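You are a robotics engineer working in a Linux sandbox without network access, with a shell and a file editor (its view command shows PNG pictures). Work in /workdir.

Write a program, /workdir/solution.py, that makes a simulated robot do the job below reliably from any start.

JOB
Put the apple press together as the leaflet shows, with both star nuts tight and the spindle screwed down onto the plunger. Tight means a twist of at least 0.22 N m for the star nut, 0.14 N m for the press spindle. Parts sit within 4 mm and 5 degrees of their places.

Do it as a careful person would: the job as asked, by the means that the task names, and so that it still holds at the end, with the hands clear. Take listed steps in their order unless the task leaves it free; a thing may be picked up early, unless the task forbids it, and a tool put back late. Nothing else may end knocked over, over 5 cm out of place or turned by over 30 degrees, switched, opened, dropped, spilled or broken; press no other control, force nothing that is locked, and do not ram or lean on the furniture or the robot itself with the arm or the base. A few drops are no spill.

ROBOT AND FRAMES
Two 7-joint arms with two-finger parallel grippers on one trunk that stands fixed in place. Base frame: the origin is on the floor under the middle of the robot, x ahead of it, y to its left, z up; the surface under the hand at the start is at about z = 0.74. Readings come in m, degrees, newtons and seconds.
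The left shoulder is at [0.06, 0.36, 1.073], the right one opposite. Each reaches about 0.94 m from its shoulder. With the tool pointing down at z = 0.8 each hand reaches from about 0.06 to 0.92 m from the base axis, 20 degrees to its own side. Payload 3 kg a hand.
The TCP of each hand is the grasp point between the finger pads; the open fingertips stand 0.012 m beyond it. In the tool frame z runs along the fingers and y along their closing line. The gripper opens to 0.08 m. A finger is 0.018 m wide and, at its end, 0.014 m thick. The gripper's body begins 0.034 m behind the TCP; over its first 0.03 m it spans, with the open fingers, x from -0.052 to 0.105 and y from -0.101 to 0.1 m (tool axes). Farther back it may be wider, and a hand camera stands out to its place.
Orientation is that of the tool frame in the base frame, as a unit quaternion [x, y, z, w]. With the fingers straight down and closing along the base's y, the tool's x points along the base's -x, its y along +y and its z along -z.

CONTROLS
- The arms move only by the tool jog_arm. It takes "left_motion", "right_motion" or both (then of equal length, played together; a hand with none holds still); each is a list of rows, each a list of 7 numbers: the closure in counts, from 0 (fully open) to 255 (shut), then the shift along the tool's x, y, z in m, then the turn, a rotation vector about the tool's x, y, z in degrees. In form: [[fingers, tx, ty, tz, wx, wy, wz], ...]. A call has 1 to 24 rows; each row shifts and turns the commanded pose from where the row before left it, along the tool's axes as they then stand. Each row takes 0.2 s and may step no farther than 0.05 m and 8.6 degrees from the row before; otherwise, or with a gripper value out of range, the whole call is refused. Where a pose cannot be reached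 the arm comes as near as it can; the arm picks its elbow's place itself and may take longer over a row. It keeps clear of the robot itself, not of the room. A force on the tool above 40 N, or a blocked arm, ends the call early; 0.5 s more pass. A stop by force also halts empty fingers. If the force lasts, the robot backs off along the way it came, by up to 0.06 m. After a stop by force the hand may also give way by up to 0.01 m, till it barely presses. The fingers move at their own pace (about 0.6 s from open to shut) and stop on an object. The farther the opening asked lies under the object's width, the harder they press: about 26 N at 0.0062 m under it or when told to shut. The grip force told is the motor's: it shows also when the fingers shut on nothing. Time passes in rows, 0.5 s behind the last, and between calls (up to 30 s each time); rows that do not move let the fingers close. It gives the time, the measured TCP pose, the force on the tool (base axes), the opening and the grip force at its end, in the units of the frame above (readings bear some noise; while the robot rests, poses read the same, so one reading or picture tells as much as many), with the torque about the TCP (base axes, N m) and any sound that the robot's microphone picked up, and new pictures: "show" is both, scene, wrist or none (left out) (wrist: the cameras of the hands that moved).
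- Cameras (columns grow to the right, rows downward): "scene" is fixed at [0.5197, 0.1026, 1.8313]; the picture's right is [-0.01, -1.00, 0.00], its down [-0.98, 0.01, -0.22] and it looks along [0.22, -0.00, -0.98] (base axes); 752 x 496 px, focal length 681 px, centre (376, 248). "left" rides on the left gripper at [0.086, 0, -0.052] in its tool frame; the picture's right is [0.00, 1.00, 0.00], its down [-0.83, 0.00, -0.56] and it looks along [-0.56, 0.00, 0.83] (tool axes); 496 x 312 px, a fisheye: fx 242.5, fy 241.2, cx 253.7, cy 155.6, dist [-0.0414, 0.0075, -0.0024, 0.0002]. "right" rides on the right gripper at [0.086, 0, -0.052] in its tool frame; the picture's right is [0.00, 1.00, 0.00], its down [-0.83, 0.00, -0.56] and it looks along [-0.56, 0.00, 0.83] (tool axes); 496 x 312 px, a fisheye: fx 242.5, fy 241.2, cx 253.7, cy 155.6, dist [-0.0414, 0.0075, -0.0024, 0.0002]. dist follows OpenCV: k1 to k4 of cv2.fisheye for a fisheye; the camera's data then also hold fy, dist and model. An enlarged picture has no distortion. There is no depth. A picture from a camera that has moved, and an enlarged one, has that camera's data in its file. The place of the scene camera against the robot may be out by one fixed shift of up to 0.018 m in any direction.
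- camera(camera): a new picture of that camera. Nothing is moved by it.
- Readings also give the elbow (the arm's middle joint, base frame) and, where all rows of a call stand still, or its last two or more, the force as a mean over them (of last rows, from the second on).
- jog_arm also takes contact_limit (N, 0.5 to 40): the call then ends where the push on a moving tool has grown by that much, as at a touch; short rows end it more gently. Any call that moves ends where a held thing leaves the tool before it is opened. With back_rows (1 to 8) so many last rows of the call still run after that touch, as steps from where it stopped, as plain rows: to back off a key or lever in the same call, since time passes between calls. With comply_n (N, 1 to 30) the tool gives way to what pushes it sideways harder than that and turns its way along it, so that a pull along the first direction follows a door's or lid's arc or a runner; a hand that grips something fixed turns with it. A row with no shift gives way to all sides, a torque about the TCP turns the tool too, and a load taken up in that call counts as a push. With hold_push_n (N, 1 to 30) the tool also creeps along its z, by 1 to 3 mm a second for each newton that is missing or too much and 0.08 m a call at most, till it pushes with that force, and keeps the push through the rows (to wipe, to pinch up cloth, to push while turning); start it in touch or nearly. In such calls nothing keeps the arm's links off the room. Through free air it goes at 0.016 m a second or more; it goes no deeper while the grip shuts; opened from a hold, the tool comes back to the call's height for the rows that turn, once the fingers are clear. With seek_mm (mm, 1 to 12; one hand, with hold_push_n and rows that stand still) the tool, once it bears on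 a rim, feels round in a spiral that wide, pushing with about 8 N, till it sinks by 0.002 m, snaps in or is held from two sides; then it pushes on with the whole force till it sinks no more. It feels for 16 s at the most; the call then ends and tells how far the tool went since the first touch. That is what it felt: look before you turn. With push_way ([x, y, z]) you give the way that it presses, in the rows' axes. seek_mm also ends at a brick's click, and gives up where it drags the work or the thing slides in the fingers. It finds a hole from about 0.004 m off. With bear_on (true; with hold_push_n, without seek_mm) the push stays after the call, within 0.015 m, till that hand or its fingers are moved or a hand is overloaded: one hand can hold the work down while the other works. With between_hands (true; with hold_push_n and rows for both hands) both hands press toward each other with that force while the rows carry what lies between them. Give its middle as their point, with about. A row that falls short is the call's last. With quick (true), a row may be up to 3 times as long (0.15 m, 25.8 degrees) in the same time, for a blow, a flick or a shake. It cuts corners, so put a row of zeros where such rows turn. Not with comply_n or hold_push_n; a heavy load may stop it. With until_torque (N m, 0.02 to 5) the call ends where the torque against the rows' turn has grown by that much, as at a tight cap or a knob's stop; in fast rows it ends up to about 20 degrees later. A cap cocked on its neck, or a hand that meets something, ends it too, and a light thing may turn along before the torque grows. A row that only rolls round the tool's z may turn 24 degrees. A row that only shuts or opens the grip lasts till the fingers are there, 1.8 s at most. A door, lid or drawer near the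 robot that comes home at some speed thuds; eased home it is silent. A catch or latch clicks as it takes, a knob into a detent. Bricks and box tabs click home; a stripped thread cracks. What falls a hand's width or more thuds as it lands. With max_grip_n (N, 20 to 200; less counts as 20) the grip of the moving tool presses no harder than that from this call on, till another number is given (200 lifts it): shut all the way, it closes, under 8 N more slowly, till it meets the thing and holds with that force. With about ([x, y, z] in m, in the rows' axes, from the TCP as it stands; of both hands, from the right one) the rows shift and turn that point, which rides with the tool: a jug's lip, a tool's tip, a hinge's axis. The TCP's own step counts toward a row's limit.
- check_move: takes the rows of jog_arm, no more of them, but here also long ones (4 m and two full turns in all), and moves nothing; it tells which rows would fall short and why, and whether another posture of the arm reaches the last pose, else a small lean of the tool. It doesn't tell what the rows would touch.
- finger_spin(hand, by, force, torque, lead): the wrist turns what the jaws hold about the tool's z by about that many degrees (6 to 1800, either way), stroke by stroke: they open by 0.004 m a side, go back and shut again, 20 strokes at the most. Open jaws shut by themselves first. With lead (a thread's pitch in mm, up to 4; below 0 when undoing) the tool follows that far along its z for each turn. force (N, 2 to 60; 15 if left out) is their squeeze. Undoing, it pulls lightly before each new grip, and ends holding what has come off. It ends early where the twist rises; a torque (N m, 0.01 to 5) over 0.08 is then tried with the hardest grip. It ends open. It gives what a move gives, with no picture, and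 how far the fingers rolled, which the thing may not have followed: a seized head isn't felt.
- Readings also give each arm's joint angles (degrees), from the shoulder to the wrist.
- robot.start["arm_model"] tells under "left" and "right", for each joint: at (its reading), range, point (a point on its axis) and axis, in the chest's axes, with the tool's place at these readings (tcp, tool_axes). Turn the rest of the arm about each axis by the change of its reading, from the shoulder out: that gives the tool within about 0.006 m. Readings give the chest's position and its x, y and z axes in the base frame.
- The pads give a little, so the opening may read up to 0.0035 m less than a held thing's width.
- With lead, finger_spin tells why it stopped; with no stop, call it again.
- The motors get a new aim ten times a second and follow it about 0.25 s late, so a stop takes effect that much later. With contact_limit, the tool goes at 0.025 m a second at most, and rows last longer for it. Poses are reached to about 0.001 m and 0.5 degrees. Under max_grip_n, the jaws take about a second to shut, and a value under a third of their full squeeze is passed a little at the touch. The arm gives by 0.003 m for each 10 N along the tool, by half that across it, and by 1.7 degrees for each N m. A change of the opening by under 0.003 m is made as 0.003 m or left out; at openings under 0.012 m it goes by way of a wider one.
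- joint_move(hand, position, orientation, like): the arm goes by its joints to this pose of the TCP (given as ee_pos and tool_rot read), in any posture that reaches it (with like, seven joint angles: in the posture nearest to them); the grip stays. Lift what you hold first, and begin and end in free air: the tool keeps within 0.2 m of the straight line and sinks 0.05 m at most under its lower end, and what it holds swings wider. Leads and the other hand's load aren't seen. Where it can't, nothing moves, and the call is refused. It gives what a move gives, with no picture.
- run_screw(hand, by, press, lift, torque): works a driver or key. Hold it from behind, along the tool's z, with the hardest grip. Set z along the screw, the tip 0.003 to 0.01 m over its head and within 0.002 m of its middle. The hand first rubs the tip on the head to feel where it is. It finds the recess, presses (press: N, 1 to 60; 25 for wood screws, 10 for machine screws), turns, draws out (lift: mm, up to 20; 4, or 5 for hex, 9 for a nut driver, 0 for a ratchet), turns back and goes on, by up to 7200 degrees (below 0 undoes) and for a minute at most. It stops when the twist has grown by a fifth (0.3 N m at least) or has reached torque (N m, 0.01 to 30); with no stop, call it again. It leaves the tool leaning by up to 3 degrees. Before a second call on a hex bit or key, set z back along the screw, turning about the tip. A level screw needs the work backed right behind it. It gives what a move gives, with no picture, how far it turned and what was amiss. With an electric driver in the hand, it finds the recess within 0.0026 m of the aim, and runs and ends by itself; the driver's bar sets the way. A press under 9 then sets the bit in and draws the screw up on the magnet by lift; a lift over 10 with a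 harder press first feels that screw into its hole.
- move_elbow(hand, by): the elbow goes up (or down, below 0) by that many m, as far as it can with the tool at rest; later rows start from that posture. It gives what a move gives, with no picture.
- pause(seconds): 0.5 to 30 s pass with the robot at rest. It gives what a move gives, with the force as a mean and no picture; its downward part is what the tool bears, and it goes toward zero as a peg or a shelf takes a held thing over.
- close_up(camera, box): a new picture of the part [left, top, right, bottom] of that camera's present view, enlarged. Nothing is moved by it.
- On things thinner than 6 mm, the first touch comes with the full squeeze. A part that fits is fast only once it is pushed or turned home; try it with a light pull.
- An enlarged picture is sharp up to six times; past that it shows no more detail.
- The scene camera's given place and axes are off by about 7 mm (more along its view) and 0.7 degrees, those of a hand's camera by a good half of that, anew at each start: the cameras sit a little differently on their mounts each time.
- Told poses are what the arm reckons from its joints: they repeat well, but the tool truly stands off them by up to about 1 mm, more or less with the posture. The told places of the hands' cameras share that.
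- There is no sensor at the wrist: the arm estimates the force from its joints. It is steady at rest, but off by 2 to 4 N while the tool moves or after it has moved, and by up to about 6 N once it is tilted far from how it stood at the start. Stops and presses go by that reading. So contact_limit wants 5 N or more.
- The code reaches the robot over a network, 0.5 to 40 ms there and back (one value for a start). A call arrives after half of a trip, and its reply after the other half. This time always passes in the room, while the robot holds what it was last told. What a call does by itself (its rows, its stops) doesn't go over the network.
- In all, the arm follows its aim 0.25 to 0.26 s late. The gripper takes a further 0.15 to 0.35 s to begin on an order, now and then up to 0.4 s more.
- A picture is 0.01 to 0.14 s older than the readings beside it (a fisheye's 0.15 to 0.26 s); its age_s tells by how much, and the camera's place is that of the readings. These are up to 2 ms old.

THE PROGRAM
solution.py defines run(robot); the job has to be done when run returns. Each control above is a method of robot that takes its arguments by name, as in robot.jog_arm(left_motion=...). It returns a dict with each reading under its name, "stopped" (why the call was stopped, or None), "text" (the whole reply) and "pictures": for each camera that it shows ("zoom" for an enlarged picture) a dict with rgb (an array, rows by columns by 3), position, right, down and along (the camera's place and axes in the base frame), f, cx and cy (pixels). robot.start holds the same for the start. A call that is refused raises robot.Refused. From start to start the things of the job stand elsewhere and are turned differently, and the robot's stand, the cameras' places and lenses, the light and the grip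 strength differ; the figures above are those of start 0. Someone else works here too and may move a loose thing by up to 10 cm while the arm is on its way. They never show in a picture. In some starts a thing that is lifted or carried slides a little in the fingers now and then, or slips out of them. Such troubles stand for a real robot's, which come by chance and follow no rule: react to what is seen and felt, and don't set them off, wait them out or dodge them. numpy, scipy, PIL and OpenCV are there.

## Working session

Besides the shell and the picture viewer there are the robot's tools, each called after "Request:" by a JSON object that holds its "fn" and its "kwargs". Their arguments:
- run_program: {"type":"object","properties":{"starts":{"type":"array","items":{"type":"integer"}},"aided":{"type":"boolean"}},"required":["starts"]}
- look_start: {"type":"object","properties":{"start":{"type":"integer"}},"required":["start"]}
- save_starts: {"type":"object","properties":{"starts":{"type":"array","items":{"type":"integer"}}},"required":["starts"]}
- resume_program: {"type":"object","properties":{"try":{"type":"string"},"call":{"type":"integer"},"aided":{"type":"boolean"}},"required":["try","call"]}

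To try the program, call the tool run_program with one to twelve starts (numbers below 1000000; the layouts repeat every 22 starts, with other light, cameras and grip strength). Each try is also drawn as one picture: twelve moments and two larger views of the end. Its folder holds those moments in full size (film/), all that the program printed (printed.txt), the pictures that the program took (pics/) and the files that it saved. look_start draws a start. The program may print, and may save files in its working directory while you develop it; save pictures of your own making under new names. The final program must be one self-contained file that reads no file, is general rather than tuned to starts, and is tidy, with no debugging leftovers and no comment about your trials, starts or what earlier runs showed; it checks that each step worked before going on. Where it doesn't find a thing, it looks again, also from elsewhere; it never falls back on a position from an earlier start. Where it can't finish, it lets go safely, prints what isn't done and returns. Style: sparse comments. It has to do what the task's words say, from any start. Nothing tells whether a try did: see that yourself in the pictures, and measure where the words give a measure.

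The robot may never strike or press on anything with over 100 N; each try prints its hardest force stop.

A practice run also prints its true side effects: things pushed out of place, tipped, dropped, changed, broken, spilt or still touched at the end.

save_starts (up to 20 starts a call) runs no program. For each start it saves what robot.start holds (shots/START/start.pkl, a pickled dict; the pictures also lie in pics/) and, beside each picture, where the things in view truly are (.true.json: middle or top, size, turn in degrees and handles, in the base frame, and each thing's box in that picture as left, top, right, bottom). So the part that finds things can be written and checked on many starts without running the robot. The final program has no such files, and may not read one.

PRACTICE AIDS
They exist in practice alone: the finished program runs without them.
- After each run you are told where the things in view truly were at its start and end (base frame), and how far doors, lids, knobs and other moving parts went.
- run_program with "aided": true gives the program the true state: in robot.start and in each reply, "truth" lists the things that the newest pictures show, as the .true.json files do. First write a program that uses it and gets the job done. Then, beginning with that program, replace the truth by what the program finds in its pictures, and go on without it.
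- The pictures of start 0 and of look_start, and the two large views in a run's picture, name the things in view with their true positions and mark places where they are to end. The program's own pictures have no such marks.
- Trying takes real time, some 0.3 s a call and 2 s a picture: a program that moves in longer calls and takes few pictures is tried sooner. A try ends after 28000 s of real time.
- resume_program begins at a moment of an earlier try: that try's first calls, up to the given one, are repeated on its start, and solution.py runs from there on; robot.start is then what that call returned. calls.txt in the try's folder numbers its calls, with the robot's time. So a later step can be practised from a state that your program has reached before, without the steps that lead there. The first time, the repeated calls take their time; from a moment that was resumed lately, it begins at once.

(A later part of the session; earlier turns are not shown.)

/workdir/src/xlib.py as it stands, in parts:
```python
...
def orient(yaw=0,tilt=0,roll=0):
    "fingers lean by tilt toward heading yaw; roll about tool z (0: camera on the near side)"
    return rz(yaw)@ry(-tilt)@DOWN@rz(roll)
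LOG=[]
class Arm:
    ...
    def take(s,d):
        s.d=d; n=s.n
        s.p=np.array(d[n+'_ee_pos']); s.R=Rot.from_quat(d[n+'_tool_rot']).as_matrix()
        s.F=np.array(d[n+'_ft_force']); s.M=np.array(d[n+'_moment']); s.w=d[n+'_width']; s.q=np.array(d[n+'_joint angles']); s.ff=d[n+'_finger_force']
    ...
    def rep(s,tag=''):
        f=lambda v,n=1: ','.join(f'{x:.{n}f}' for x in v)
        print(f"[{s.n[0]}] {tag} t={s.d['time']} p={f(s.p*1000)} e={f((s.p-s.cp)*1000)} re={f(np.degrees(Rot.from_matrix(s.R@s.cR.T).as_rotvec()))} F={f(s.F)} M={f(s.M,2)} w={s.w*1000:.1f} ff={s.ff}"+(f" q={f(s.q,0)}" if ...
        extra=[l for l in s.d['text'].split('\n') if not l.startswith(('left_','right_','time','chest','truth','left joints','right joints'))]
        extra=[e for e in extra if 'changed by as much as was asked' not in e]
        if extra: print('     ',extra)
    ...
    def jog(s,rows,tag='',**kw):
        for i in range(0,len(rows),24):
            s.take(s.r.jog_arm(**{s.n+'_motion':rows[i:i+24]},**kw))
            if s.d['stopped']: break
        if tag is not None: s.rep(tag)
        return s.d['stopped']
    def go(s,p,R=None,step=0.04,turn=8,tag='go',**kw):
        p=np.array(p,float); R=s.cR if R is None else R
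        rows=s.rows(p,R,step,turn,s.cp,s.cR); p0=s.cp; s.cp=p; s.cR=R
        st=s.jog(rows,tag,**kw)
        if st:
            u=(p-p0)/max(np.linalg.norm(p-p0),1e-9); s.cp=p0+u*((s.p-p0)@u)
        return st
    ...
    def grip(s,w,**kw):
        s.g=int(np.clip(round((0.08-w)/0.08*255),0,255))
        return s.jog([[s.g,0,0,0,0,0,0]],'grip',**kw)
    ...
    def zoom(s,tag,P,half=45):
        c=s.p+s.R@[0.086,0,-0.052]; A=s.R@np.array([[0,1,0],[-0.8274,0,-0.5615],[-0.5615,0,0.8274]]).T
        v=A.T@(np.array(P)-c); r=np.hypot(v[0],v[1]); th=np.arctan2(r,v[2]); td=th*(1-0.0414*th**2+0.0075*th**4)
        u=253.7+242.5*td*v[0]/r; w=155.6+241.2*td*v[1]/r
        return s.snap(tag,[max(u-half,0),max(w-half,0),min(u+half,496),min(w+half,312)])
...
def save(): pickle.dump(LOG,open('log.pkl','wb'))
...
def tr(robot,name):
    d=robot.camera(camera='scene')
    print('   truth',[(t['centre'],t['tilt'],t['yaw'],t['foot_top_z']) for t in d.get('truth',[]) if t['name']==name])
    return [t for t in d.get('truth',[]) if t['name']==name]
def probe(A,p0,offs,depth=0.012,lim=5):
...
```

View /workdir/v/a.png

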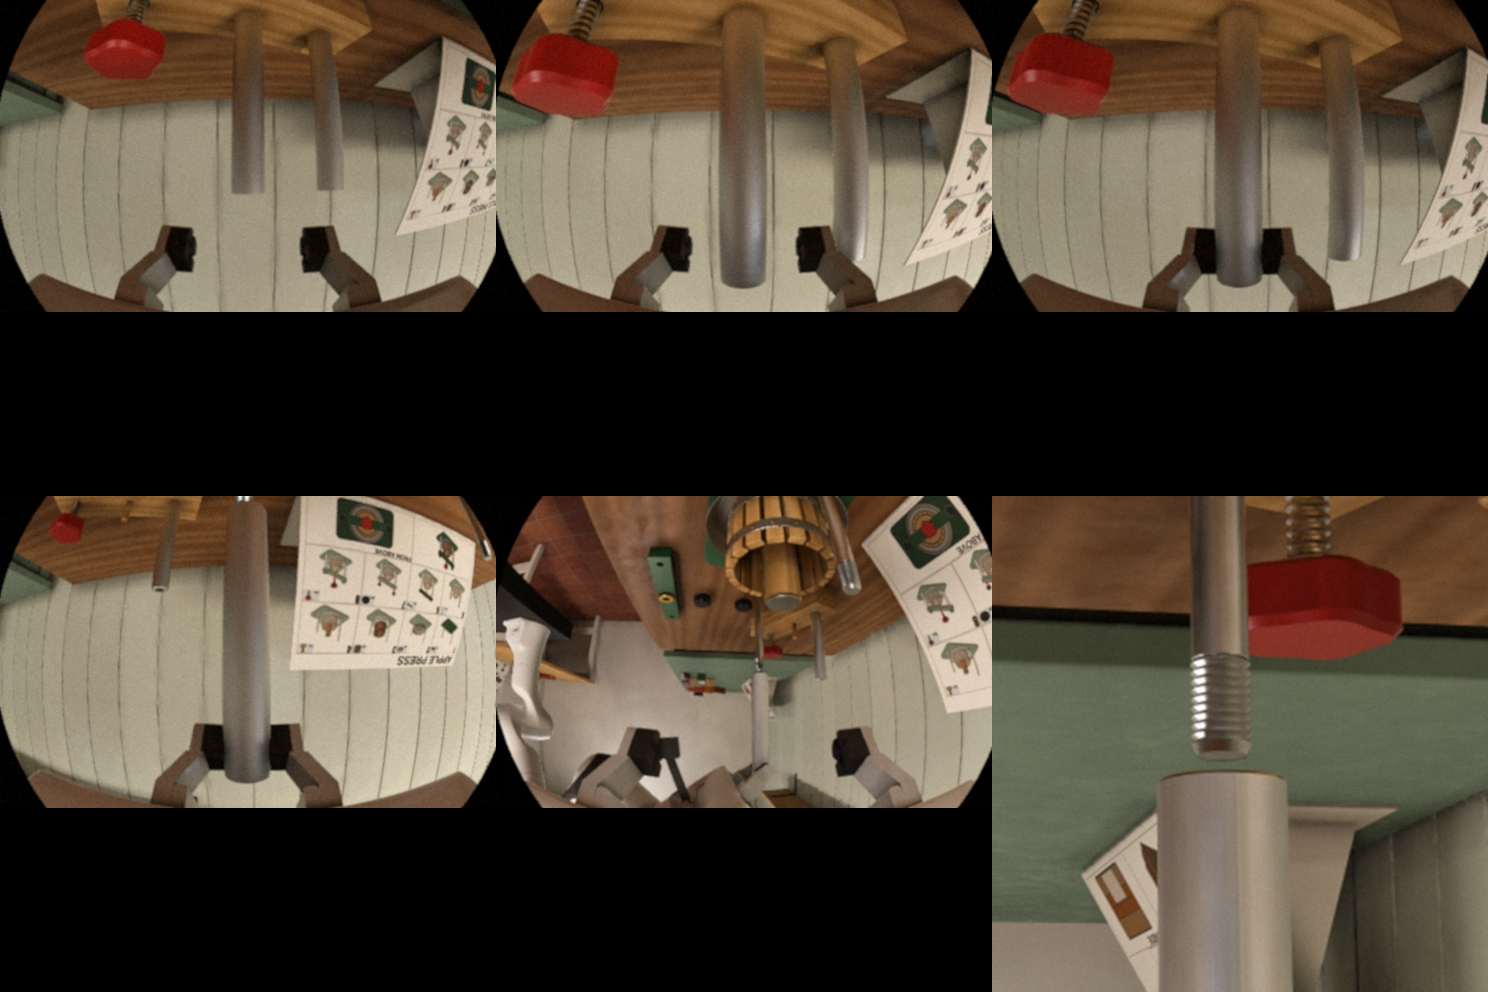

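Request:
{"fn": "resume_program", "kwargs": {"try": "007_start2", "call": 106, "aided": true}}

```text
start 2: the program ran to its end; ended at 149 s after 43 calls; force stops 0; side effects: press tube1 is still touched; picture: runs/008_start2/film.png
truly, at the start (base frame, m): juice dish middle [0.678, 0.337, 0.755], turned -89.0 degrees; slatted cage middle [0.779, 0.521, 0.782], turned -69.0 degrees; press plunger middle [0.841, 0.362, 0.798], turned -70.0 degrees; spacer tube middle [0.91, -0.096, 0.851], turned -111.0 degrees; spacer tube middle [0.887, -0.156, 0.851], turned -111.0 degrees; cross beam middle [0.62, -0.11, 0.755], turned -91.0 degrees; star nut middle [0.775, -0.155, 0.751], turned -91.0 degrees; star nut middle [0.689, -0.144, 0.751], turned -56.0 degrees; press spindle middle [0.856, -0.236, 0.792], turned -111.0 degrees; peg block middle [0.883, -0.166, 0.78], turned -111.0 degrees; apple press base middle [0.77, 0.11, 0.832], turned -90.0 degrees
truly, at the end (base frame, m): juice dish middle [0.771, 0.111, 0.772], turned -88.0 degrees; slatted cage middle [0.77, 0.11, 0.803], turned -68.0 degrees; press plunger middle [0.77, 0.111, 0.824], turned -71.0 degrees; spacer tube middle [0.91, -0.096, 0.851], turned -111.0 degrees; spacer tube middle [0.78, 0.008, 0.976], turned -113.0 degrees; cross beam middle [0.62, -0.11, 0.755], turned -91.0 degrees; star nut middle [0.775, -0.155, 0.751], turned -91.0 degrees; star nut middle [0.689, -0.144, 0.751], turned -56.0 degrees; press spindle middle [0.856, -0.236, 0.792], turned -111.0 degrees; apple press base middle [0.77, 0.11, 0.832], turned -90.0 degrees; peg block middle [0.883, -0.166, 0.78], turned -111.0 degrees; leaflet middle [1.027, 0.284, 0.873], turned -94.0 degrees
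[r]  t=101.3 p=769.4,10.2,1050.2 e=0.0,0.0,0.0 re=0.0,0.0,0.0 F=-0.1,1.3,-1.8 M=-0.28,0.38,-0.06 w=19.1 ff=22.0
probe (0, 0) at [-0.1  0.5 -0.1] -> [  0.3   0.5 -12.1] F [ 0.1  1.6 -1.6] in
probe (0, 1) at [-0.2  1.5 -0.1] -> [  0.3   1.3 -12.2] F [ 0.4  1.1 -0.7] in
probe (0, 2) at [-0.8  2.2  0.9] -> [ -0.2   2.2 -11.6] F [-0.3  2.1 -0.6] in
probe (0, 3) at [0.5 2.9 0.6] -> [ -0.1   3.  -11.3] F [-1.3  1.4 -1.8] in
probe (0, -1) at [-0.3 -0.9  0.4] -> [  0.2  -0.9 -11.1] F [-0.2  0.2 -2.5] in
probe (0, -2) at [ 0.3 -2.3  0.2] -> [  0.1  -2.4 -11.5] F [-0.6  2.4 -1.8] in
probe (0, -3) at [-0.4 -2.5  0.8] -> [ -0.8  -2.6 -10.9] F [-1.   0.8 -0.4] in
probe (1, 0) at [1.1 0.3 1.2] -> [  0.6   0.5 -11.1] F [-0.2  1.8 -1.3] in
probe (2, 0) at [ 1.8 -0.2  0.9] -> [  1.6   0.1 -10.5] F [ 0.3  1.7 -0.8] in
probe (3, 0) at [3.  0.5 1.3] -> [  3.2   0.3 -10.6] F [ 0.2  1.6 -0.1] in
probe (-1, 0) at [-1.1  0.1  0.8] -> [ -0.9   0.  -10.3] F [ 0.5  0.8 -2. ] in
probe (-2, 0) at [-2.6  0.4  1.1] -> [ -2.2  -0.3 -10.3] F [-0.5  0.7 -1.4] in
probe (-3, 0) at [-2.7  0.7  1.6] -> [ -3.1   0.3 -10.1] F [-0.3  1.4 -1. ] in
[r] go t=149.1 p=768.9,9.5,1052.0 e=-0.6,-0.2,1.7 re=-0.1,0.0,-0.0 F=-0.8,0.8,-0.8 M=-0.33,0.49,0.00 w=19.1 ff=22.0 q=40,32,-15,91,-50,20,72
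   truth [([0.91, -0.096, 0.851], 0, -111.0, [0.785, 0.918]), ([0.78, 0.008, 0.976], 10, -113.0, [0.908, 1.044])]
```

View /workdir/runs/008_start2/film.png

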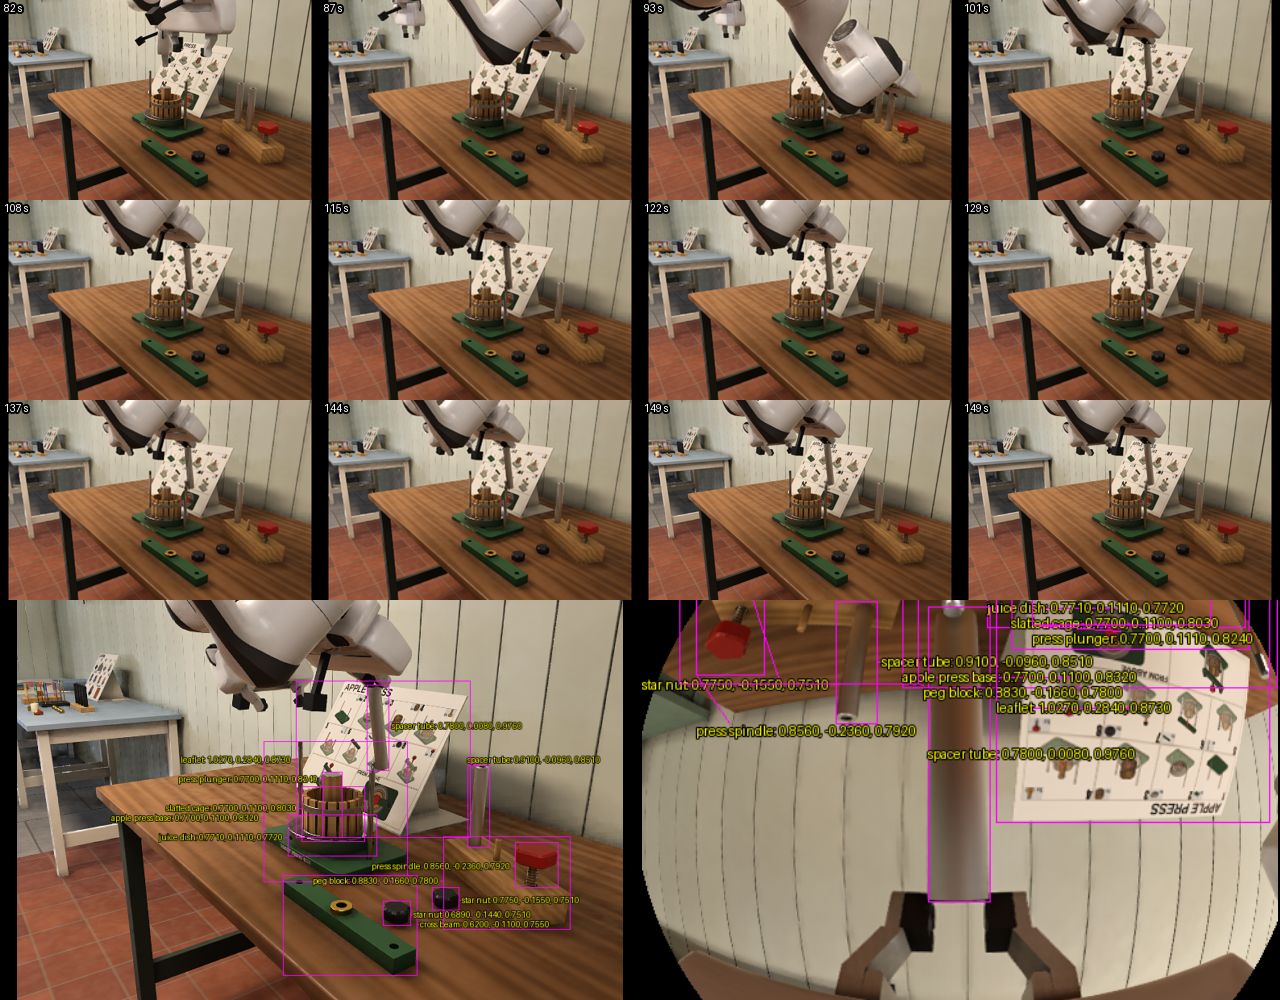

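```bash
cd /workdir; cat > src/e3b.py <<'E'
def run(robot):
    L=Arm(robot,'left'); R=Arm(robot,'right')
    R.jog([[255,0,0,0,0,0,0]])
    R.cp=p0=np.array([0.7695,0.0097,1.0503]); R.cR=orient(0,50,0)
    for dz in (0,3,5,7,9,12,8,4,0,4,8,12,0):
        R.go(p0-[0,0,dz/1000],step=0.002,contact_limit=5,tag=str(dz))
        d=L.zoom('obs',[0.77,0.01,0.924],30)
        print([(t['centre'],t['tilt'],t['foot_top_z']) for t in LOG[-1]['truth'] if t['name']=='spacer tube' and t['centre'][0]<0.85])
    save()
E
cat src/xlib.py src/e3b.py > solution.py
```

```text
(no output)
```

Request:
{"fn": "resume_program", "kwargs": {"try": "007_start2", "call": 106, "aided": true}}

```text
start 2: the program ran to its end; ended at 116 s after 27 calls; force stops 0; side effects: press tube1 is still touched; picture: runs/009_start2/film.png
truly, at the start (base frame, m): juice dish middle [0.678, 0.337, 0.755], turned -89.0 degrees; slatted cage middle [0.779, 0.521, 0.782], turned -69.0 degrees; press plunger middle [0.841, 0.362, 0.798], turned -70.0 degrees; spacer tube middle [0.91, -0.096, 0.851], turned -111.0 degrees; spacer tube middle [0.887, -0.156, 0.851], turned -111.0 degrees; cross beam middle [0.62, -0.11, 0.755], turned -91.0 degrees; star nut middle [0.775, -0.155, 0.751], turned -91.0 degrees; star nut middle [0.689, -0.144, 0.751], turned -56.0 degrees; press spindle middle [0.856, -0.236, 0.792], turned -111.0 degrees; peg block middle [0.883, -0.166, 0.78], turned -111.0 degrees; apple press base middle [0.77, 0.11, 0.832], turned -90.0 degrees
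truly, at the end (base frame, m): juice dish middle [0.771, 0.111, 0.772], turned -88.0 degrees; slatted cage middle [0.77, 0.11, 0.803], turned -68.0 degrees; press plunger middle [0.77, 0.111, 0.824], turned -71.0 degrees; spacer tube middle [0.91, -0.096, 0.851], turned -111.0 degrees; spacer tube middle [0.779, 0.009, 0.974], turned -113.0 degrees; cross beam middle [0.62, -0.11, 0.755], turned -91.0 degrees; star nut middle [0.775, -0.155, 0.751], turned -91.0 degrees; star nut middle [0.689, -0.144, 0.751], turned -56.0 degrees; press spindle middle [0.856, -0.236, 0.792], turned -111.0 degrees; apple press base middle [0.77, 0.11, 0.832], turned -90.0 degrees; peg block middle [0.883, -0.166, 0.78], turned -111.0 degrees; leaflet middle [1.027, 0.284, 0.873], turned -94.0 degrees
[r]  t=101.3 p=769.4,10.1,1050.3 e=0.0,0.0,0.0 re=0.0,0.0,0.0 F=-0.1,1.3,-1.8 M=-0.28,0.38,-0.06 w=19.1 ff=21.6
[r] 0 t=102.1 p=769.4,10.1,1050.3 e=-0.1,0.4,0.0 re=-0.1,-0.1,-0.0 F=-0.1,1.4,-1.7 M=-0.28,0.39,-0.05 w=19.1 ff=22.0
[([0.778, 0.009, 0.974], 8, [0.906, 1.042])]
[r] 3 t=103.0 p=769.2,10.2,1047.5 e=-0.3,0.5,0.2 re=-0.2,-0.1,0.1 F=0.4,1.5,-1.6 M=-0.24,0.46,0.03 w=19.1 ff=21.7
[([0.778, 0.009, 0.971], 8, [0.904, 1.039])]
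[r] 5 t=104.0 p=769.3,10.0,1045.9 e=-0.2,0.3,0.6 re=-0.1,-0.1,-0.0 F=0.0,1.2,-1.1 M=-0.22,0.44,0.03 w=19.1 ff=22.7
[([0.778, 0.009, 0.97], 8, [0.902, 1.038])]
[r] 7 t=105.0 p=769.7,9.9,1043.3 e=0.2,0.2,-0.0 re=-0.1,-0.1,-0.0 F=0.6,1.0,-0.7 M=-0.26,0.48,0.18 w=19.1 ff=22.0
[([0.778, 0.009, 0.967], 8, [0.899, 1.035])]
[r] 9 t=106.0 p=769.9,10.0,1042.3 e=0.4,0.3,1.0 re=-0.1,-0.1,-0.0 F=0.2,1.0,-1.0 M=-0.23,0.36,0.15 w=19.1 ff=21.8
[([0.779, 0.009, 0.966], 8, [0.898, 1.034])]
[r] 12 t=106.9 p=769.6,10.3,1038.7 e=0.1,0.6,0.4 re=-0.1,-0.1,-0.0 F=-0.7,1.1,-1.1 M=-0.24,0.31,0.20 w=19.1 ff=22.3
[([0.779, 0.009, 0.963], 9, [0.895, 1.03])]
[r] 8 t=108.1 p=768.9,9.6,1042.8 e=-0.6,-0.1,0.5 re=-0.1,-0.1,-0.0 F=0.9,1.2,-1.5 M=-0.16,0.34,0.04 w=19.1 ff=22.2
[([0.778, 0.009, 0.967], 9, [0.899, 1.034])]
[r] 4 t=109.2 p=769.3,9.5,1046.7 e=-0.2,-0.2,0.4 re=-0.1,-0.1,-0.0 F=-0.4,2.2,-1.8 M=-0.26,0.19,-0.04 w=19.1 ff=22.7
[([0.779, 0.009, 0.971], 9, [0.903, 1.038])]
[r] 0 t=110.4 p=769.3,9.7,1050.5 e=-0.2,0.0,0.2 re=-0.1,-0.1,-0.0 F=-0.1,0.7,-2.3 M=-0.22,0.21,0.05 w=19.1 ff=21.9
[([0.779, 0.009, 0.974], 9, [0.907, 1.042])]
[r] 4 t=111.6 p=769.4,10.0,1046.9 e=-0.1,0.3,0.6 re=-0.2,-0.1,0.1 F=-1.0,1.5,-1.5 M=-0.32,0.22,0.04 w=19.1 ff=22.6
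[([0.779, 0.009, 0.971], 9, [0.903, 1.038])]
[r] 8 t=112.7 p=769.5,10.0,1042.0 e=0.0,0.3,-0.3 re=-0.1,-0.1,-0.0 F=-1.0,1.4,-1.4 M=-0.27,0.23,0.08 w=19.1 ff=22.3
[([0.779, 0.009, 0.966], 9, [0.898, 1.034])]
[r] 12 t=113.9 p=770.0,9.6,1038.5 e=0.5,-0.1,0.2 re=-0.1,-0.1,-0.0 F=-0.6,1.3,-1.6 M=-0.26,0.23,0.12 w=19.1 ff=21.5
[([0.779, 0.009, 0.962], 9, [0.894, 1.03])]
[r] 0 t=115.9 p=769.3,10.0,1050.5 e=-0.2,0.3,0.2 re=-0.1,-0.1,-0.0 F=-0.8,1.1,-1.5 M=-0.13,0.34,-0.05 w=19.1 ff=22.1
[([0.779, 0.009, 0.974], 9, [0.907, 1.042])]
```

```bash
cd /workdir; tail -14 runs/007_start2/calls.txt; cat > src/e3b.py <<'E'
def run(robot):
    L=Arm(robot,'left'); R=Arm(robot,'right')
    print(robot.start['text'][:900], R.g)
    tr(robot,'spacer tube')
    for i in range(8):
        R.take(robot.pause(seconds=1)); R.rep(); tr(robot,'spacer tube')
    R.jog([[255,0,0,0,0,0,0]]); tr(robot,'spacer tube')
    R.jog([[255,0,0,0,0,0,0]]); tr(robot,'spacer tube')
E
cat src/xlib.py src/e3b.py > solution.py
```

```text
93 88.6 s camera
94 91.5 s jog_arm
95 91.6 s camera
96 93.3 s jog_arm
97 93.3 s camera
98 95.2 s jog_arm
99 95.3 s camera
100 96.8 s jog_arm
101 97.9 s jog_arm
102 97.9 s camera
103 98.0 s camera
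104 100.8 s jog_arm
105 100.9 s camera
106 100.9 s close_up
```

Request:
{"fn": "resume_program", "kwargs": {"try": "007_start2", "call": 102, "aided": true}}

```text
start 2: the program ran to its end; ended at 112 s after 21 calls; force stops 0; side effects: press tube1 is still touched; picture: runs/010_start2/film.png
truly, at the start (base frame, m): juice dish middle [0.678, 0.337, 0.755], turned -89.0 degrees; slatted cage middle [0.779, 0.521, 0.782], turned -69.0 degrees; press plunger middle [0.841, 0.362, 0.798], turned -70.0 degrees; spacer tube middle [0.91, -0.096, 0.851], turned -111.0 degrees; spacer tube middle [0.887, -0.156, 0.851], turned -111.0 degrees; cross beam middle [0.62, -0.11, 0.755], turned -91.0 degrees; star nut middle [0.775, -0.155, 0.751], turned -91.0 degrees; star nut middle [0.689, -0.144, 0.751], turned -56.0 degrees; press spindle middle [0.856, -0.236, 0.792], turned -111.0 degrees; peg block middle [0.883, -0.166, 0.78], turned -111.0 degrees; apple press base middle [0.77, 0.11, 0.832], turned -90.0 degrees
truly, at the end (base frame, m): juice dish middle [0.771, 0.111, 0.772], turned -88.0 degrees; slatted cage middle [0.77, 0.11, 0.803], turned -68.0 degrees; press plunger middle [0.77, 0.111, 0.824], turned -71.0 degrees; spacer tube middle [0.91, -0.096, 0.851], turned -111.0 degrees; spacer tube middle [0.769, 0.01, 0.996], turned -112.0 degrees; cross beam middle [0.62, -0.11, 0.755], turned -91.0 degrees; star nut middle [0.775, -0.155, 0.751], turned -91.0 degrees; star nut middle [0.689, -0.144, 0.751], turned -56.0 degrees; press spindle middle [0.856, -0.236, 0.792], turned -111.0 degrees; apple press base middle [0.77, 0.11, 0.832], turned -90.0 degrees; peg block middle [0.883, -0.166, 0.78], turned -111.0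 degrees; leaflet middle [1.027, 0.284, 0.873], turned -94.0 degrees
taken 255
   truth [([0.91, -0.096, 0.851], 0, -111.0, [0.785, 0.918]), ([0.77, 0.009, 0.996], 0, -111.0, [0.929, 1.062])]
[r]  t=99.5 p=769.5,9.6,1050.4 e=-0.3,0.4,-0.3 re=0.0,0.0,0.0 F=0.0,1.1,-1.8 M=-0.28,0.25,-0.04 w=19.3 ff=22.0
   truth [([0.91, -0.096, 0.851], 0, -111.0, [0.785, 0.918]), ([0.769, 0.01, 0.996], 0, -111.0, [0.929, 1.062])]
[r]  t=101.0 p=769.5,9.6,1050.4 e=-0.3,0.4,-0.3 re=0.0,0.0,0.0 F=0.0,1.1,-1.8 M=-0.28,0.25,-0.05 w=19.3 ff=21.9
   truth [([0.91, -0.096, 0.851], 0, -111.0, [0.785, 0.918]), ([0.769, 0.01, 0.996], 0, -111.0, [0.929, 1.062])]
[r]  t=102.6 p=769.5,9.6,1050.3 e=-0.3,0.4,-0.4 re=0.0,0.0,0.0 F=0.0,1.1,-1.8 M=-0.28,0.26,-0.05 w=19.3 ff=21.7
   truth [([0.91, -0.096, 0.851], 0, -111.0, [0.785, 0.918]), ([0.769, 0.01, 0.996], 0, -112.0, [0.929, 1.062])]
[r]  t=104.2 p=769.5,9.6,1050.4 e=-0.3,0.4,-0.3 re=0.0,0.0,0.0 F=-0.1,1.1,-1.8 M=-0.28,0.24,-0.05 w=19.3 ff=22.7
   truth [([0.91, -0.096, 0.851], 0, -111.0, [0.785, 0.918]), ([0.769, 0.01, 0.996], 0, -112.0, [0.929, 1.062])]
[r]  t=105.7 p=769.5,9.6,1050.4 e=-0.3,0.4,-0.3 re=0.0,0.0,0.0 F=-0.1,1.1,-1.9 M=-0.28,0.25,-0.05 w=19.3 ff=22.0
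   truth [([0.91, -0.096, 0.851], 0, -111.0, [0.785, 0.918]), ([0.769, 0.01, 0.996], 0, -112.0, [0.929, 1.062])]
[r]  t=107.3 p=769.5,9.6,1050.4 e=-0.3,0.4,-0.3 re=0.0,0.0,0.0 F=-0.1,1.1,-1.9 M=-0.28,0.24,-0.05 w=19.3 ff=22.0
   truth [([0.91, -0.096, 0.851], 0, -111.0, [0.785, 0.918]), ([0.769, 0.01, 0.996], 0, -112.0, [0.929, 1.062])]
[r]  t=108.9 p=769.5,9.6,1050.4 e=-0.3,0.4,-0.3 re=0.0,0.0,0.0 F=-0.1,1.1,-1.9 M=-0.28,0.25,-0.04 w=19.3 ff=21.4
   truth [([0.91, -0.096, 0.851], 0, -111.0, [0.785, 0.918]), ([0.769, 0.01, 0.996], 0, -112.0, [0.929, 1.062])]
[r]  t=110.4 p=769.5,9.6,1050.4 e=-0.3,0.4,-0.3 re=0.0,0.0,0.0 F=-0.1,1.1,-1.9 M=-0.29,0.25,-0.04 w=19.3 ff=21.7
   truth [([0.91, -0.096, 0.851], 0, -111.0, [0.785, 0.918]), ([0.769, 0.01, 0.996], 0, -112.0, [0.929, 1.062])]
[r]  t=111.2 p=769.5,9.6,1050.3 e=-0.3,0.4,-0.4 re=0.0,0.0,0.0 F=-0.1,1.1,-1.8 M=-0.29,0.25,-0.04 w=19.3 ff=21.8
   truth [([0.91, -0.096, 0.851], 0, -111.0, [0.785, 0.918]), ([0.769, 0.01, 0.996], 0, -112.0, [0.929, 1.062])]
[r]  t=112.0 p=769.5,9.6,1050.3 e=-0.3,0.4,-0.4 re=0.0,0.0,0.0 F=-0.1,1.1,-1.9 M=-0.29,0.25,-0.05 w=19.3 ff=22.0
   truth [([0.91, -0.096, 0.851], 0, -111.0, [0.785, 0.918]), ([0.769, 0.01, 0.996], 0, -112.0, [0.929, 1.062])]
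```

```bash
cd /workdir; cat > src/e3b.py <<'E'
def run(robot):
    L=Arm(robot,'left'); R=Arm(robot,'right')
    tr(robot,'spacer tube')
    for i in range(2):
        R.take(robot.pause(seconds=1)); R.rep(); tr(robot,'spacer tube')
    R.jog([[255,0,0,0,0,0,0]]); tr(robot,'spacer tube')
E
cat src/xlib.py src/e3b.py > solution.py; sed -n '100,110p' runs/009_start2/calls.txt
```

```text
100 96.8 s jog_arm
101 97.9 s jog_arm
102 97.9 s camera
103 98.0 s camera
104 100.8 s jog_arm
105 100.9 s camera
106 100.6 s close_up
107 101.3 s jog_arm
108 102.1 s jog_arm
109 102.1 s close_up
110 103.0 s jog_arm
```

Request:
{"fn": "resume_program", "kwargs": {"try": "007_start2", "call": 106, "aided": true}}

```text
start 2: the program ran to its end; ended at 105 s after 7 calls; force stops 0; side effects: press tube1 is still touched; picture: runs/011_start2/film.png
truly, at the start (base frame, m): juice dish middle [0.678, 0.337, 0.755], turned -89.0 degrees; slatted cage middle [0.779, 0.521, 0.782], turned -69.0 degrees; press plunger middle [0.841, 0.362, 0.798], turned -70.0 degrees; spacer tube middle [0.91, -0.096, 0.851], turned -111.0 degrees; spacer tube middle [0.887, -0.156, 0.851], turned -111.0 degrees; cross beam middle [0.62, -0.11, 0.755], turned -91.0 degrees; star nut middle [0.775, -0.155, 0.751], turned -91.0 degrees; star nut middle [0.689, -0.144, 0.751], turned -56.0 degrees; press spindle middle [0.856, -0.236, 0.792], turned -111.0 degrees; peg block middle [0.883, -0.166, 0.78], turned -111.0 degrees; apple press base middle [0.77, 0.11, 0.832], turned -90.0 degrees
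truly, at the end (base frame, m): juice dish middle [0.771, 0.111, 0.772], turned -88.0 degrees; slatted cage middle [0.77, 0.11, 0.803], turned -68.0 degrees; press plunger middle [0.77, 0.111, 0.824], turned -71.0 degrees; spacer tube middle [0.91, -0.096, 0.851], turned -111.0 degrees; spacer tube middle [0.778, 0.009, 0.974], turned -113.0 degrees; cross beam middle [0.62, -0.11, 0.755], turned -91.0 degrees; star nut middle [0.775, -0.155, 0.751], turned -91.0 degrees; star nut middle [0.689, -0.144, 0.751], turned -56.0 degrees; press spindle middle [0.856, -0.236, 0.792], turned -111.0 degrees; apple press base middle [0.77, 0.11, 0.832], turned -90.0 degrees; peg block middle [0.883, -0.166, 0.78], turned -111.0 degrees; leaflet middle [1.027, 0.284, 0.873], turned -94.0 degrees
   truth [([0.91, -0.096, 0.851], 0, -111.0, [0.785, 0.918]), ([0.778, 0.009, 0.974], 8, -113.0, [0.906, 1.042])]
[r]  t=102.2 p=769.4,10.1,1050.3 e=0.0,0.0,0.0 re=0.0,0.0,0.0 F=-0.1,1.3,-1.7 M=-0.28,0.38,-0.05 w=19.1 ff=21.6
   truth [([0.91, -0.096, 0.851], 0, -111.0, [0.785, 0.918]), ([0.778, 0.009, 0.974], 8, -113.0, [0.906, 1.042])]
[r]  t=103.8 p=769.4,10.1,1050.3 e=0.0,0.0,0.0 re=0.0,0.0,0.0 F=-0.1,1.3,-1.7 M=-0.28,0.38,-0.05 w=19.1 ff=22.0
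   truth [([0.91, -0.096, 0.851], 0, -111.0, [0.785, 0.918]), ([0.778, 0.009, 0.974], 8, -113.0, [0.906, 1.042])]
[r]  t=104.5 p=769.4,10.1,1050.3 e=0.0,0.0,0.0 re=0.0,0.0,0.0 F=-0.1,1.4,-1.8 M=-0.29,0.38,-0.06 w=19.1 ff=21.9
   truth [([0.91, -0.096, 0.851], 0, -111.0, [0.785, 0.918]), ([0.778, 0.009, 0.974], 8, -113.0, [0.906, 1.042])]
```

```bash
cd /workdir; cat > src/e3b.py <<'E'
def run(robot):
    L=Arm(robot,'left'); R=Arm(robot,'right')
    R.cp=np.array([0.7695,0.0097,1.0503]); p0=R.cp.copy(); R.cR=orient(0,50,0)
    L.go([0.72,0.2,1.0],orient(-80,40,0))
    for o in [(0,0),(0,1),(0,2),(0,3),(0,-1),(0,-2),(0,-3),(1,0),(-1,0),(2,0),(-2,0),(3,0),(-3,0)]:
        probe(R,p0,[o],depth=0.014)
        d=L.zoom('obs',[0.77,0.01,0.924],30)
        print('    ',[(t['centre'],t['tilt'],t['foot_top_z']) for t in LOG[-1]['truth'] if t['name']=='spacer tube' and t['centre'][0]<0.85])
    save()
E
cat src/xlib.py src/e3b.py > solution.py
```

```text
(no output)
```

Request:
{"fn": "resume_program", "kwargs": {"try": "007_start2", "call": 102, "aided": true}}

```text
start 2: the program ran to its end; ended at 146 s after 53 calls; force stops 0; side effects: press tube1 is still touched; picture: runs/012_start2/film.png
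truly, at the start (base frame, m): juice dish middle [0.678, 0.337, 0.755], turned -89.0 degrees; slatted cage middle [0.779, 0.521, 0.782], turned -69.0 degrees; press plunger middle [0.841, 0.362, 0.798], turned -70.0 degrees; spacer tube middle [0.91, -0.096, 0.851], turned -111.0 degrees; spacer tube middle [0.887, -0.156, 0.851], turned -111.0 degrees; cross beam middle [0.62, -0.11, 0.755], turned -91.0 degrees; star nut middle [0.775, -0.155, 0.751], turned -91.0 degrees; star nut middle [0.689, -0.144, 0.751], turned -56.0 degrees; press spindle middle [0.856, -0.236, 0.792], turned -111.0 degrees; peg block middle [0.883, -0.166, 0.78], turned -111.0 degrees; apple press base middle [0.77, 0.11, 0.832], turned -90.0 degrees
truly, at the end (base frame, m): juice dish middle [0.771, 0.111, 0.772], turned -88.0 degrees; slatted cage middle [0.77, 0.11, 0.803], turned -68.0 degrees; press plunger middle [0.77, 0.111, 0.824], turned -71.0 degrees; spacer tube middle [0.91, -0.096, 0.851], turned -111.0 degrees; spacer tube middle [0.767, 0.01, 0.996], turned -112.0 degrees; cross beam middle [0.62, -0.11, 0.755], turned -91.0 degrees; star nut middle [0.775, -0.155, 0.751], turned -91.0 degrees; star nut middle [0.689, -0.144, 0.751], turned -56.0 degrees; press spindle middle [0.856, -0.236, 0.792], turned -111.0 degrees; apple press base middle [0.77, 0.11, 0.832], turned -90.0 degrees; peg block middle [0.883, -0.166, 0.78], turned -111.0 degrees; leaflet middle [1.027, 0.284, 0.873], turned -94.0 degrees
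[l] go t=101.0 p=719.7,199.1,1000.7 e=-0.3,-0.9,0.7 re=0.2,-0.2,-0.1 F=1.2,0.4,0.6 M=0.07,0.24,0.19 w=79.6 ff=0.0 q=13,23,-8,103,53,55,-106
probe (0, 0) at [0.  0.1 0. ] -> [-0.1  0.2 -5. ] F [ 0.1  0.5 -0.1] STOP
     [([0.77, 0.01, 0.995], 0, [0.929, 1.062])]
probe (0, 1) at [-0.3  1.7 -0.3] -> [-0.2  1.6 -4.9] F [-0.1  0.9  0.1] STOP
     [([0.769, 0.011, 0.995], 0, [0.929, 1.062])]
probe (0, 2) at [-0.2  1.7 -0.3] -> [ 0.3  1.9 -4.8] F [-0.1  1.5 -0.1] STOP
     [([0.769, 0.011, 0.995], 0, [0.929, 1.062])]
probe (0, 3) at [-0.2  3.5 -0.2] -> [-0.1  3.5 -5. ] F [-1.1  1.3 -0.3] STOP
     [([0.77, 0.013, 0.995], 0, [0.929, 1.062])]
probe (0, -1) at [ 0.5 -0.4  0.2] -> [ -0.1  -1.1 -13.6] F [ 0.9  0.5 -1. ] in
     [([0.769, 0.009, 0.996], 0, [0.929, 1.062])]
probe (0, -2) at [ 0.1 -1.2  0. ] -> [  0.4  -2.3 -13.2] F [-0.3  1.7 -0.9] in
     [([0.77, 0.008, 0.996], 0, [0.929, 1.062])]
probe (0, -3) at [ 0.7 -3.4  0.6] -> [  0.4  -3.2 -12.4] F [ 0.2  1.2 -1. ] in
     [([0.77, 0.007, 0.997], 0, [0.931, 1.064])]
probe (1, 0) at [ 1.2 -0.4  1.1] -> [ 1.3 -0.4 -4.7] F [ 0.   0.9 -0.4] STOP
     [([0.771, 0.01, 0.995], 0, [0.928, 1.061])]
probe (-1, 0) at [-0.7  0.  -0.7] -> [-0.9 -0.2 -4.9] F [-1.2  1.3 -0.1] STOP
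     [([0.769, 0.01, 0.995], 0, [0.929, 1.062])]
probe (2, 0) at [ 2.5 -0.2 -0.1] -> [ 2.6 -0.2 -4.8] F [-0.5  0.5 -0.6] STOP
     [([0.772, 0.01, 0.995], 0, [0.929, 1.062])]
probe (-2, 0) at [-1.1 -0.1 -0.7] -> [-1.7  0.1 -4.8] F [ 0.7  1.3 -0.1] STOP
     [([0.768, 0.01, 0.995], 0, [0.928, 1.062])]
probe (3, 0) at [ 3.6 -0.1 -0.2] -> [ 3.7 -0.3 -4.8] F [-0.8  1.9 -0.9] STOP
     [([0.773, 0.01, 0.995], 0, [0.928, 1.061])]
probe (-3, 0) at [-2.2 -0.7 -0.5] -> [-3.1 -0.3 -4.8] F [0.6 1.7 0. ] STOP
     [([0.767, 0.01, 0.996], 0, [0.929, 1.062])]
```

```bash
cd /workdir; cat >> src/xlib.py <<'E'
def settle(A,p,tol=0.0004,n=6):
    p=np.array(p,float); A.go(p,tag=None)
    for i in range(n):
        e=p-A.p
        if np.hypot(e[0],e[1])<tol: break
        A.go(A.cp+e*[0.7,0.7,0.3],tag=None)
def pmap(A,p0,offs,depth=0.012,lim=5):
    ins=[]; outs=[]
    for o in offs:
        p=p0+[o[0]/1000,o[1]/1000,0]
        A.go(p,tag=None)
        st=A.go(p-[0,0,depth],step=0.003,contact_limit=lim,tag=None)
        (outs if st else ins).append(tuple(float(x) for x in ((A.p-p0)*1000).round(1)))
        A.go(p,step=0.01,tag=None)
    print('IN ',ins); print('OUT',outs)
    return np.array(ins)/1000
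E
cat > src/e3b.py <<'E'
def run(robot):
    L=Arm(robot,'left'); R=Arm(robot,'right')
    R.cp=np.array([0.7695,0.0097,1.0503]); p0=R.cp+[0,-0.002,0]; R.cR=orient(0,50,0)
    ins=pmap(R,p0,[(0,-1),(0,-2),(0,-3),(1,0),(2,0),(3,0),(-1,0),(-2,0),(-3,0)])
    R.go(p0); 
    R.go(p0-[0,0,0.18],step=0.01,contact_limit=8); tr(robot,'spacer tube')
    R.grip(0.045); tr(robot,'spacer tube')
    R.go(R.cp-R.cR[:,2]*0.07); 
    R.go([0.75,-0.12,1.03])
    c=np.array([0.91,-0.096,0.906])
    Rg=orient(10,55,0)
    R.go(c-Rg[:,2]*0.06,Rg)
    R.go(c,step=0.01,contact_limit=8)
    R.grip(0); g=R.p.copy()
    R.go(c+[0,0,0.06],step=0.01); tr(robot,'spacer tube')
    R.go([0.8,-0.05,1.09]); L.go([0.55,0.45,1.05])
    p0=np.array([0.77,0.21,0.924+0.121+0.005])+(g-c)
    R.go(p0+[0,0,0.02]); R.go(p0); tr(robot,'spacer tube')
    ins=pmap(R,p0,[(0,0),(0,-1.5),(0,1.5),(1.5,0),(-1.5,0),(1.5,-1.5),(-1.5,-1.5),(0,-3)])
    p0[:2]+=ins.mean(0)[:2]
    R.go(p0); 
    R.go(p0-[0,0,0.18],step=0.01,contact_limit=8); tr(robot,'spacer tube')
    R.grip(0.045); tr(robot,'spacer tube')
    R.go(R.cp-R.cR[:,2]*0.07+[0,0,0.03]); 
    R.go([0.7,0.0,1.08]); R.go([0.6,-0.35,1.08],orient())
    save()
E
cat src/xlib.py src/e3b.py > solution.py
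```

```text
(no output)
```

Request:
{"fn": "resume_program", "kwargs": {"try": "007_start2", "call": 102, "aided": true}}

```text
start 2: the program ran to its end; ended at 188 s after 76 calls; force stops 0; side effects: none; picture: runs/013_start2/film.png
truly, at the start (base frame, m): juice dish middle [0.678, 0.337, 0.755], turned -89.0 degrees; slatted cage middle [0.779, 0.521, 0.782], turned -69.0 degrees; press plunger middle [0.841, 0.362, 0.798], turned -70.0 degrees; spacer tube middle [0.91, -0.096, 0.851], turned -111.0 degrees; spacer tube middle [0.887, -0.156, 0.851], turned -111.0 degrees; cross beam middle [0.62, -0.11, 0.755], turned -91.0 degrees; star nut middle [0.775, -0.155, 0.751], turned -91.0 degrees; star nut middle [0.689, -0.144, 0.751], turned -56.0 degrees; press spindle middle [0.856, -0.236, 0.792], turned -111.0 degrees; peg block middle [0.883, -0.166, 0.78], turned -111.0 degrees; apple press base middle [0.77, 0.11, 0.832], turned -90.0 degrees
truly, at the end (base frame, m): juice dish middle [0.771, 0.111, 0.772], turned -88.0 degrees; slatted cage middle [0.77, 0.11, 0.803], turned -68.0 degrees; press plunger middle [0.77, 0.111, 0.824], turned -71.0 degrees; spacer tube middle [0.77, 0.213, 0.823], turned -104.0 degrees; spacer tube middle [0.662, 0.027, 0.75], turned 20.0 degrees; cross beam middle [0.62, -0.11, 0.755], turned -91.0 degrees; star nut middle [0.775, -0.155, 0.751], turned -91.0 degrees; star nut middle [0.689, -0.144, 0.751], turned -56.0 degrees; press spindle middle [0.856, -0.236, 0.792], turned -111.0 degrees
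60.6,-103.3,942.0 e=-1.0,1.2,1.6 re=0.2,-0.1,-0.1 F=0.6,1.7,-0.5 M=-0.12,0.35,-0.07 w=45.3 ff=0.1 q=26,52,-19,78,-59,-7,74
[r] go t=136.7 p=910.2,-95.5,906.8 e=0.2,0.5,0.8 re=0.2,-0.1,-0.1 F=-0.3,0.2,0.2 M=-0.34,0.46,0.15 w=45.3 ff=0.0 q=15,65,-3,58,-52,2,57
[r] grip t=138.6 p=910.2,-95.7,906.4 e=0.2,0.3,0.4 re=0.1,-0.1,-0.1 F=-0.3,0.0,-0.1 M=-0.33,0.45,0.14 w=20.0 ff=21.6
[r] go t=140.3 p=910.1,-95.8,965.7 e=0.1,0.2,-0.3 re=0.1,0.0,-0.2 F=0.4,1.9,-1.2 M=-0.29,0.33,-0.03 w=20.0 ff=21.8 q=12,58,2,63,-51,6,51
   truth [([0.91, -0.096, 0.911], 0, -111.0, [0.844, 0.977]), ([0.662, 0.027, 0.75], 90, 20.0, [0.736, 0.763])]
[r] go t=142.0 p=799.7,-49.5,1089.4 e=-0.3,0.5,-0.6 re=0.2,-0.1,-0.1 F=-0.1,1.4,-1.7 M=-0.14,0.34,0.01 w=20.0 ff=22.2 q=22,30,-3,92,-59,8,65
[l] go t=143.2 p=549.6,449.7,1050.0 e=-0.4,-0.3,0.0 re=-0.1,-0.1,0.0 F=1.0,-1.3,-0.1 M=0.16,0.36,0.01 w=79.6 ff=0.0 q=15,-8,-25,130,-4,57,-7
[r] go t=145.9 p=770.4,210.0,1070.5 e=0.2,-0.3,0.1 re=0.2,-0.1,-0.1 F=-0.5,2.0,-1.4 M=-0.21,0.30,-0.05 w=19.6 ff=21.8 q=40,58,2,46,-50,35,62
[r] go t=147.4 p=770.1,211.1,1050.2 e=-0.1,0.8,-0.2 re=0.2,-0.1,-0.1 F=0.2,1.3,-0.9 M=-0.34,0.30,0.00 w=19.6 ff=22.5 q=40,59,1,47,-51,34,64
   truth [([0.771, 0.212, 0.995], 0, -106.0, [0.929, 1.062]), ([0.662, 0.027, 0.75], 90, 20.0, [0.736, 0.763])]
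IN  [(0.2, 1.3, -12.4), (0.0, 1.8, -12.0), (-0.9, 1.1, -12.2)]
OUT [(-0.1, -0.6, -4.8), (1.5, 1.2, -4.9), (1.7, -0.6, -5.0), (-1.4, -0.9, -4.9), (0.3, -1.9, -4.9)]
[r] go t=172.8 p=769.9,212.6,1049.9 e=-0.1,0.9,-0.5 re=0.2,-0.1,-0.1 F=-1.0,1.4,-1.8 M=-0.09,0.28,-0.03 w=19.3 ff=21.8 q=41,60,-0,46,-49,33,64
[r] go t=180.8 p=769.8,212.6,878.1 e=-0.2,0.9,7.7 re=0.1,-0.2,-0.1 F=0.4,1.8,0.2 M=-0.12,0.23,-0.13 w=19.3 ff=21.8 q=43,78,-8,36,-52,26,74 STOP
   truth [([0.77, 0.213, 0.824], 0, -104.0, [0.757, 0.89]), ([0.662, 0.027, 0.75], 90, 20.0, [0.736, 0.763])]
[r] grip t=182.2 p=769.8,212.6,878.2 e=-0.2,0.9,0.1 re=0.1,-0.3,-0.1 F=0.2,1.7,0.3 M=-0.13,0.27,-0.14 w=45.3 ff=0.1
   truth [([0.77, 0.213, 0.823], 0, -104.0, [0.757, 0.89]), ([0.662, 0.027, 0.75], 90, 20.0, [0.736, 0.763])]
[r] go t=183.3 p=712.5,202.0,948.4 e=-1.0,0.3,0.1 re=0.2,-0.1,-0.2 F=-0.3,-0.1,-0.6 M=-0.16,0.38,0.00 w=45.3 ff=0.1 q=51,53,-14,70,-61,21,88
[r] go t=185.3 p=698.7,1.7,1080.0 e=-1.3,1.7,0.0 re=0.1,0.0,0.0 F=0.4,0.7,0.0 M=-0.23,0.38,0.08 w=45.3 ff=0.1 q=47,20,-23,106,-72,8,87
[r] go t=187.9 p=598.7,-348.6,1080.9 e=-1.3,1.4,0.9 re=0.1,0.0,0.1 F=0.6,-1.3,0.9 M=0.07,0.23,0.00 w=45.3 ff=0.0 q=15,-2,-14,119,-0,62,2
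```

```bash
cd /workdir; head -12 runs/013_start2/printed.txt | cut -c1-400; grep -n "" runs/013_start2/calls.txt | sed -n '128,140p;176,180p'
```

```text
IN  [(0.4, -0.9, -12.0), (0.9, 0.2, -11.6), (1.6, 0.0, -12.3)]
OUT [(-0.5, -1.9, -4.9), (-0.5, -2.7, -4.8), (2.8, -0.3, -4.8), (-1.6, 0.1, -4.9), (-2.1, 0.1, -4.9), (-3.8, -0.2, -5.0)]
[r] go t=126.2 p=769.0,8.1,1050.5 e=-0.5,0.4,0.2 re=0.2,0.1,-0.2 F=-0.6,1.2,-1.5 M=-0.39,0.15,-0.17 w=19.3 ff=22.1 q=40,32,-15,91,-50,19,72
[r] go t=127.4 p=769.3,7.9,1045.4 e=-0.2,0.2,175.1 re=0.2,0.1,-0.2 F=-0.6,0.5,-0.1 M=-0.36,0.23,-0.02 w=19.3 ff=22.0 q=40,33,-16,91,-50,19,73 STOP
   truth [([0.91, -0.096, 0.851], 0, -111.0, [0.785, 0.918]), ([0.769, 0.008, 0.991], 0, -112.0, [0.924, 1.057])]
[r] grip t=128.6 p=769.3,7.9,1045.3 e=-0.2,0.2,-0.1 re=0.2,0.1,-0.2 F=-0.8,0.6,-0.2 M=-0.36,0.24,-0.02 w=45.3 ff=0.1
      ['heard: thud']
   truth [([0.91, -0.096, 0.851], 0, -111.0, [0.785, 0.918]), ([0.673, 0.044, 0.776], 89, 36.0, [0.76, 0.792])]
[r] go t=129.6 p=715.6,7.7,1089.3 e=-0.3,0.0,-1.1 re=0.1,0.0,-0.2 F=-0.8,1.5,-0.7 M=-0.27,0.28,-0.13 w=45.3 ff=0.0 q=44,22,-17,101,-54,22,76
[r] go t=130.9 p=748.7,-119.2,1029.4 e=-1.3,0.8,-0.6 re=0.2,-0.1,0.1 F=-1.2,2.4,-0.3 M=-0.26,0.28,0.00 w=45.3 ff=0.1 q=38,24,-25,108,-64,5,81
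[r] go t=133.0 p=860.6,-103.3,942.0 e=-1.0,1.2,1.6 re=0.2,-0.1,-0.1 F=0.6,1.7,-0.5 M=-0.12,0.35,-0.07 w=45.3 ff=0.1 q=26,52,-19,78,-59,-7,74
[r] go t=136.7 p=910.2,-95.5,906.8 e=0.2,0.5,0.8 re=0.2,-0.1,-0.1 F=-0.3,0.2,0.2 M=-0.34,0.46,0.15 w=45.3 ff=0.0 q=15,65,-3,58,-52,2,57
128:128 124.7 s jog_arm
129:129 125.4 s jog_arm
130:130 126.2 s jog_arm
131:131 127.4 s jog_arm
132:132 127.5 s camera
133:133 128.6 s jog_arm
134:134 128.6 s camera
135:135 129.6 s jog_arm
136:136 130.9 s jog_arm
137:137 133.0 s jog_arm
138:138 136.7 s jog_arm
139:139 138.6 s jog_arm
140:140 140.3 s jog_arm
176:176 183.3 s jog_arm
177:177 185.3 s jog_arm
178:178 187.9 s jog_arm
```

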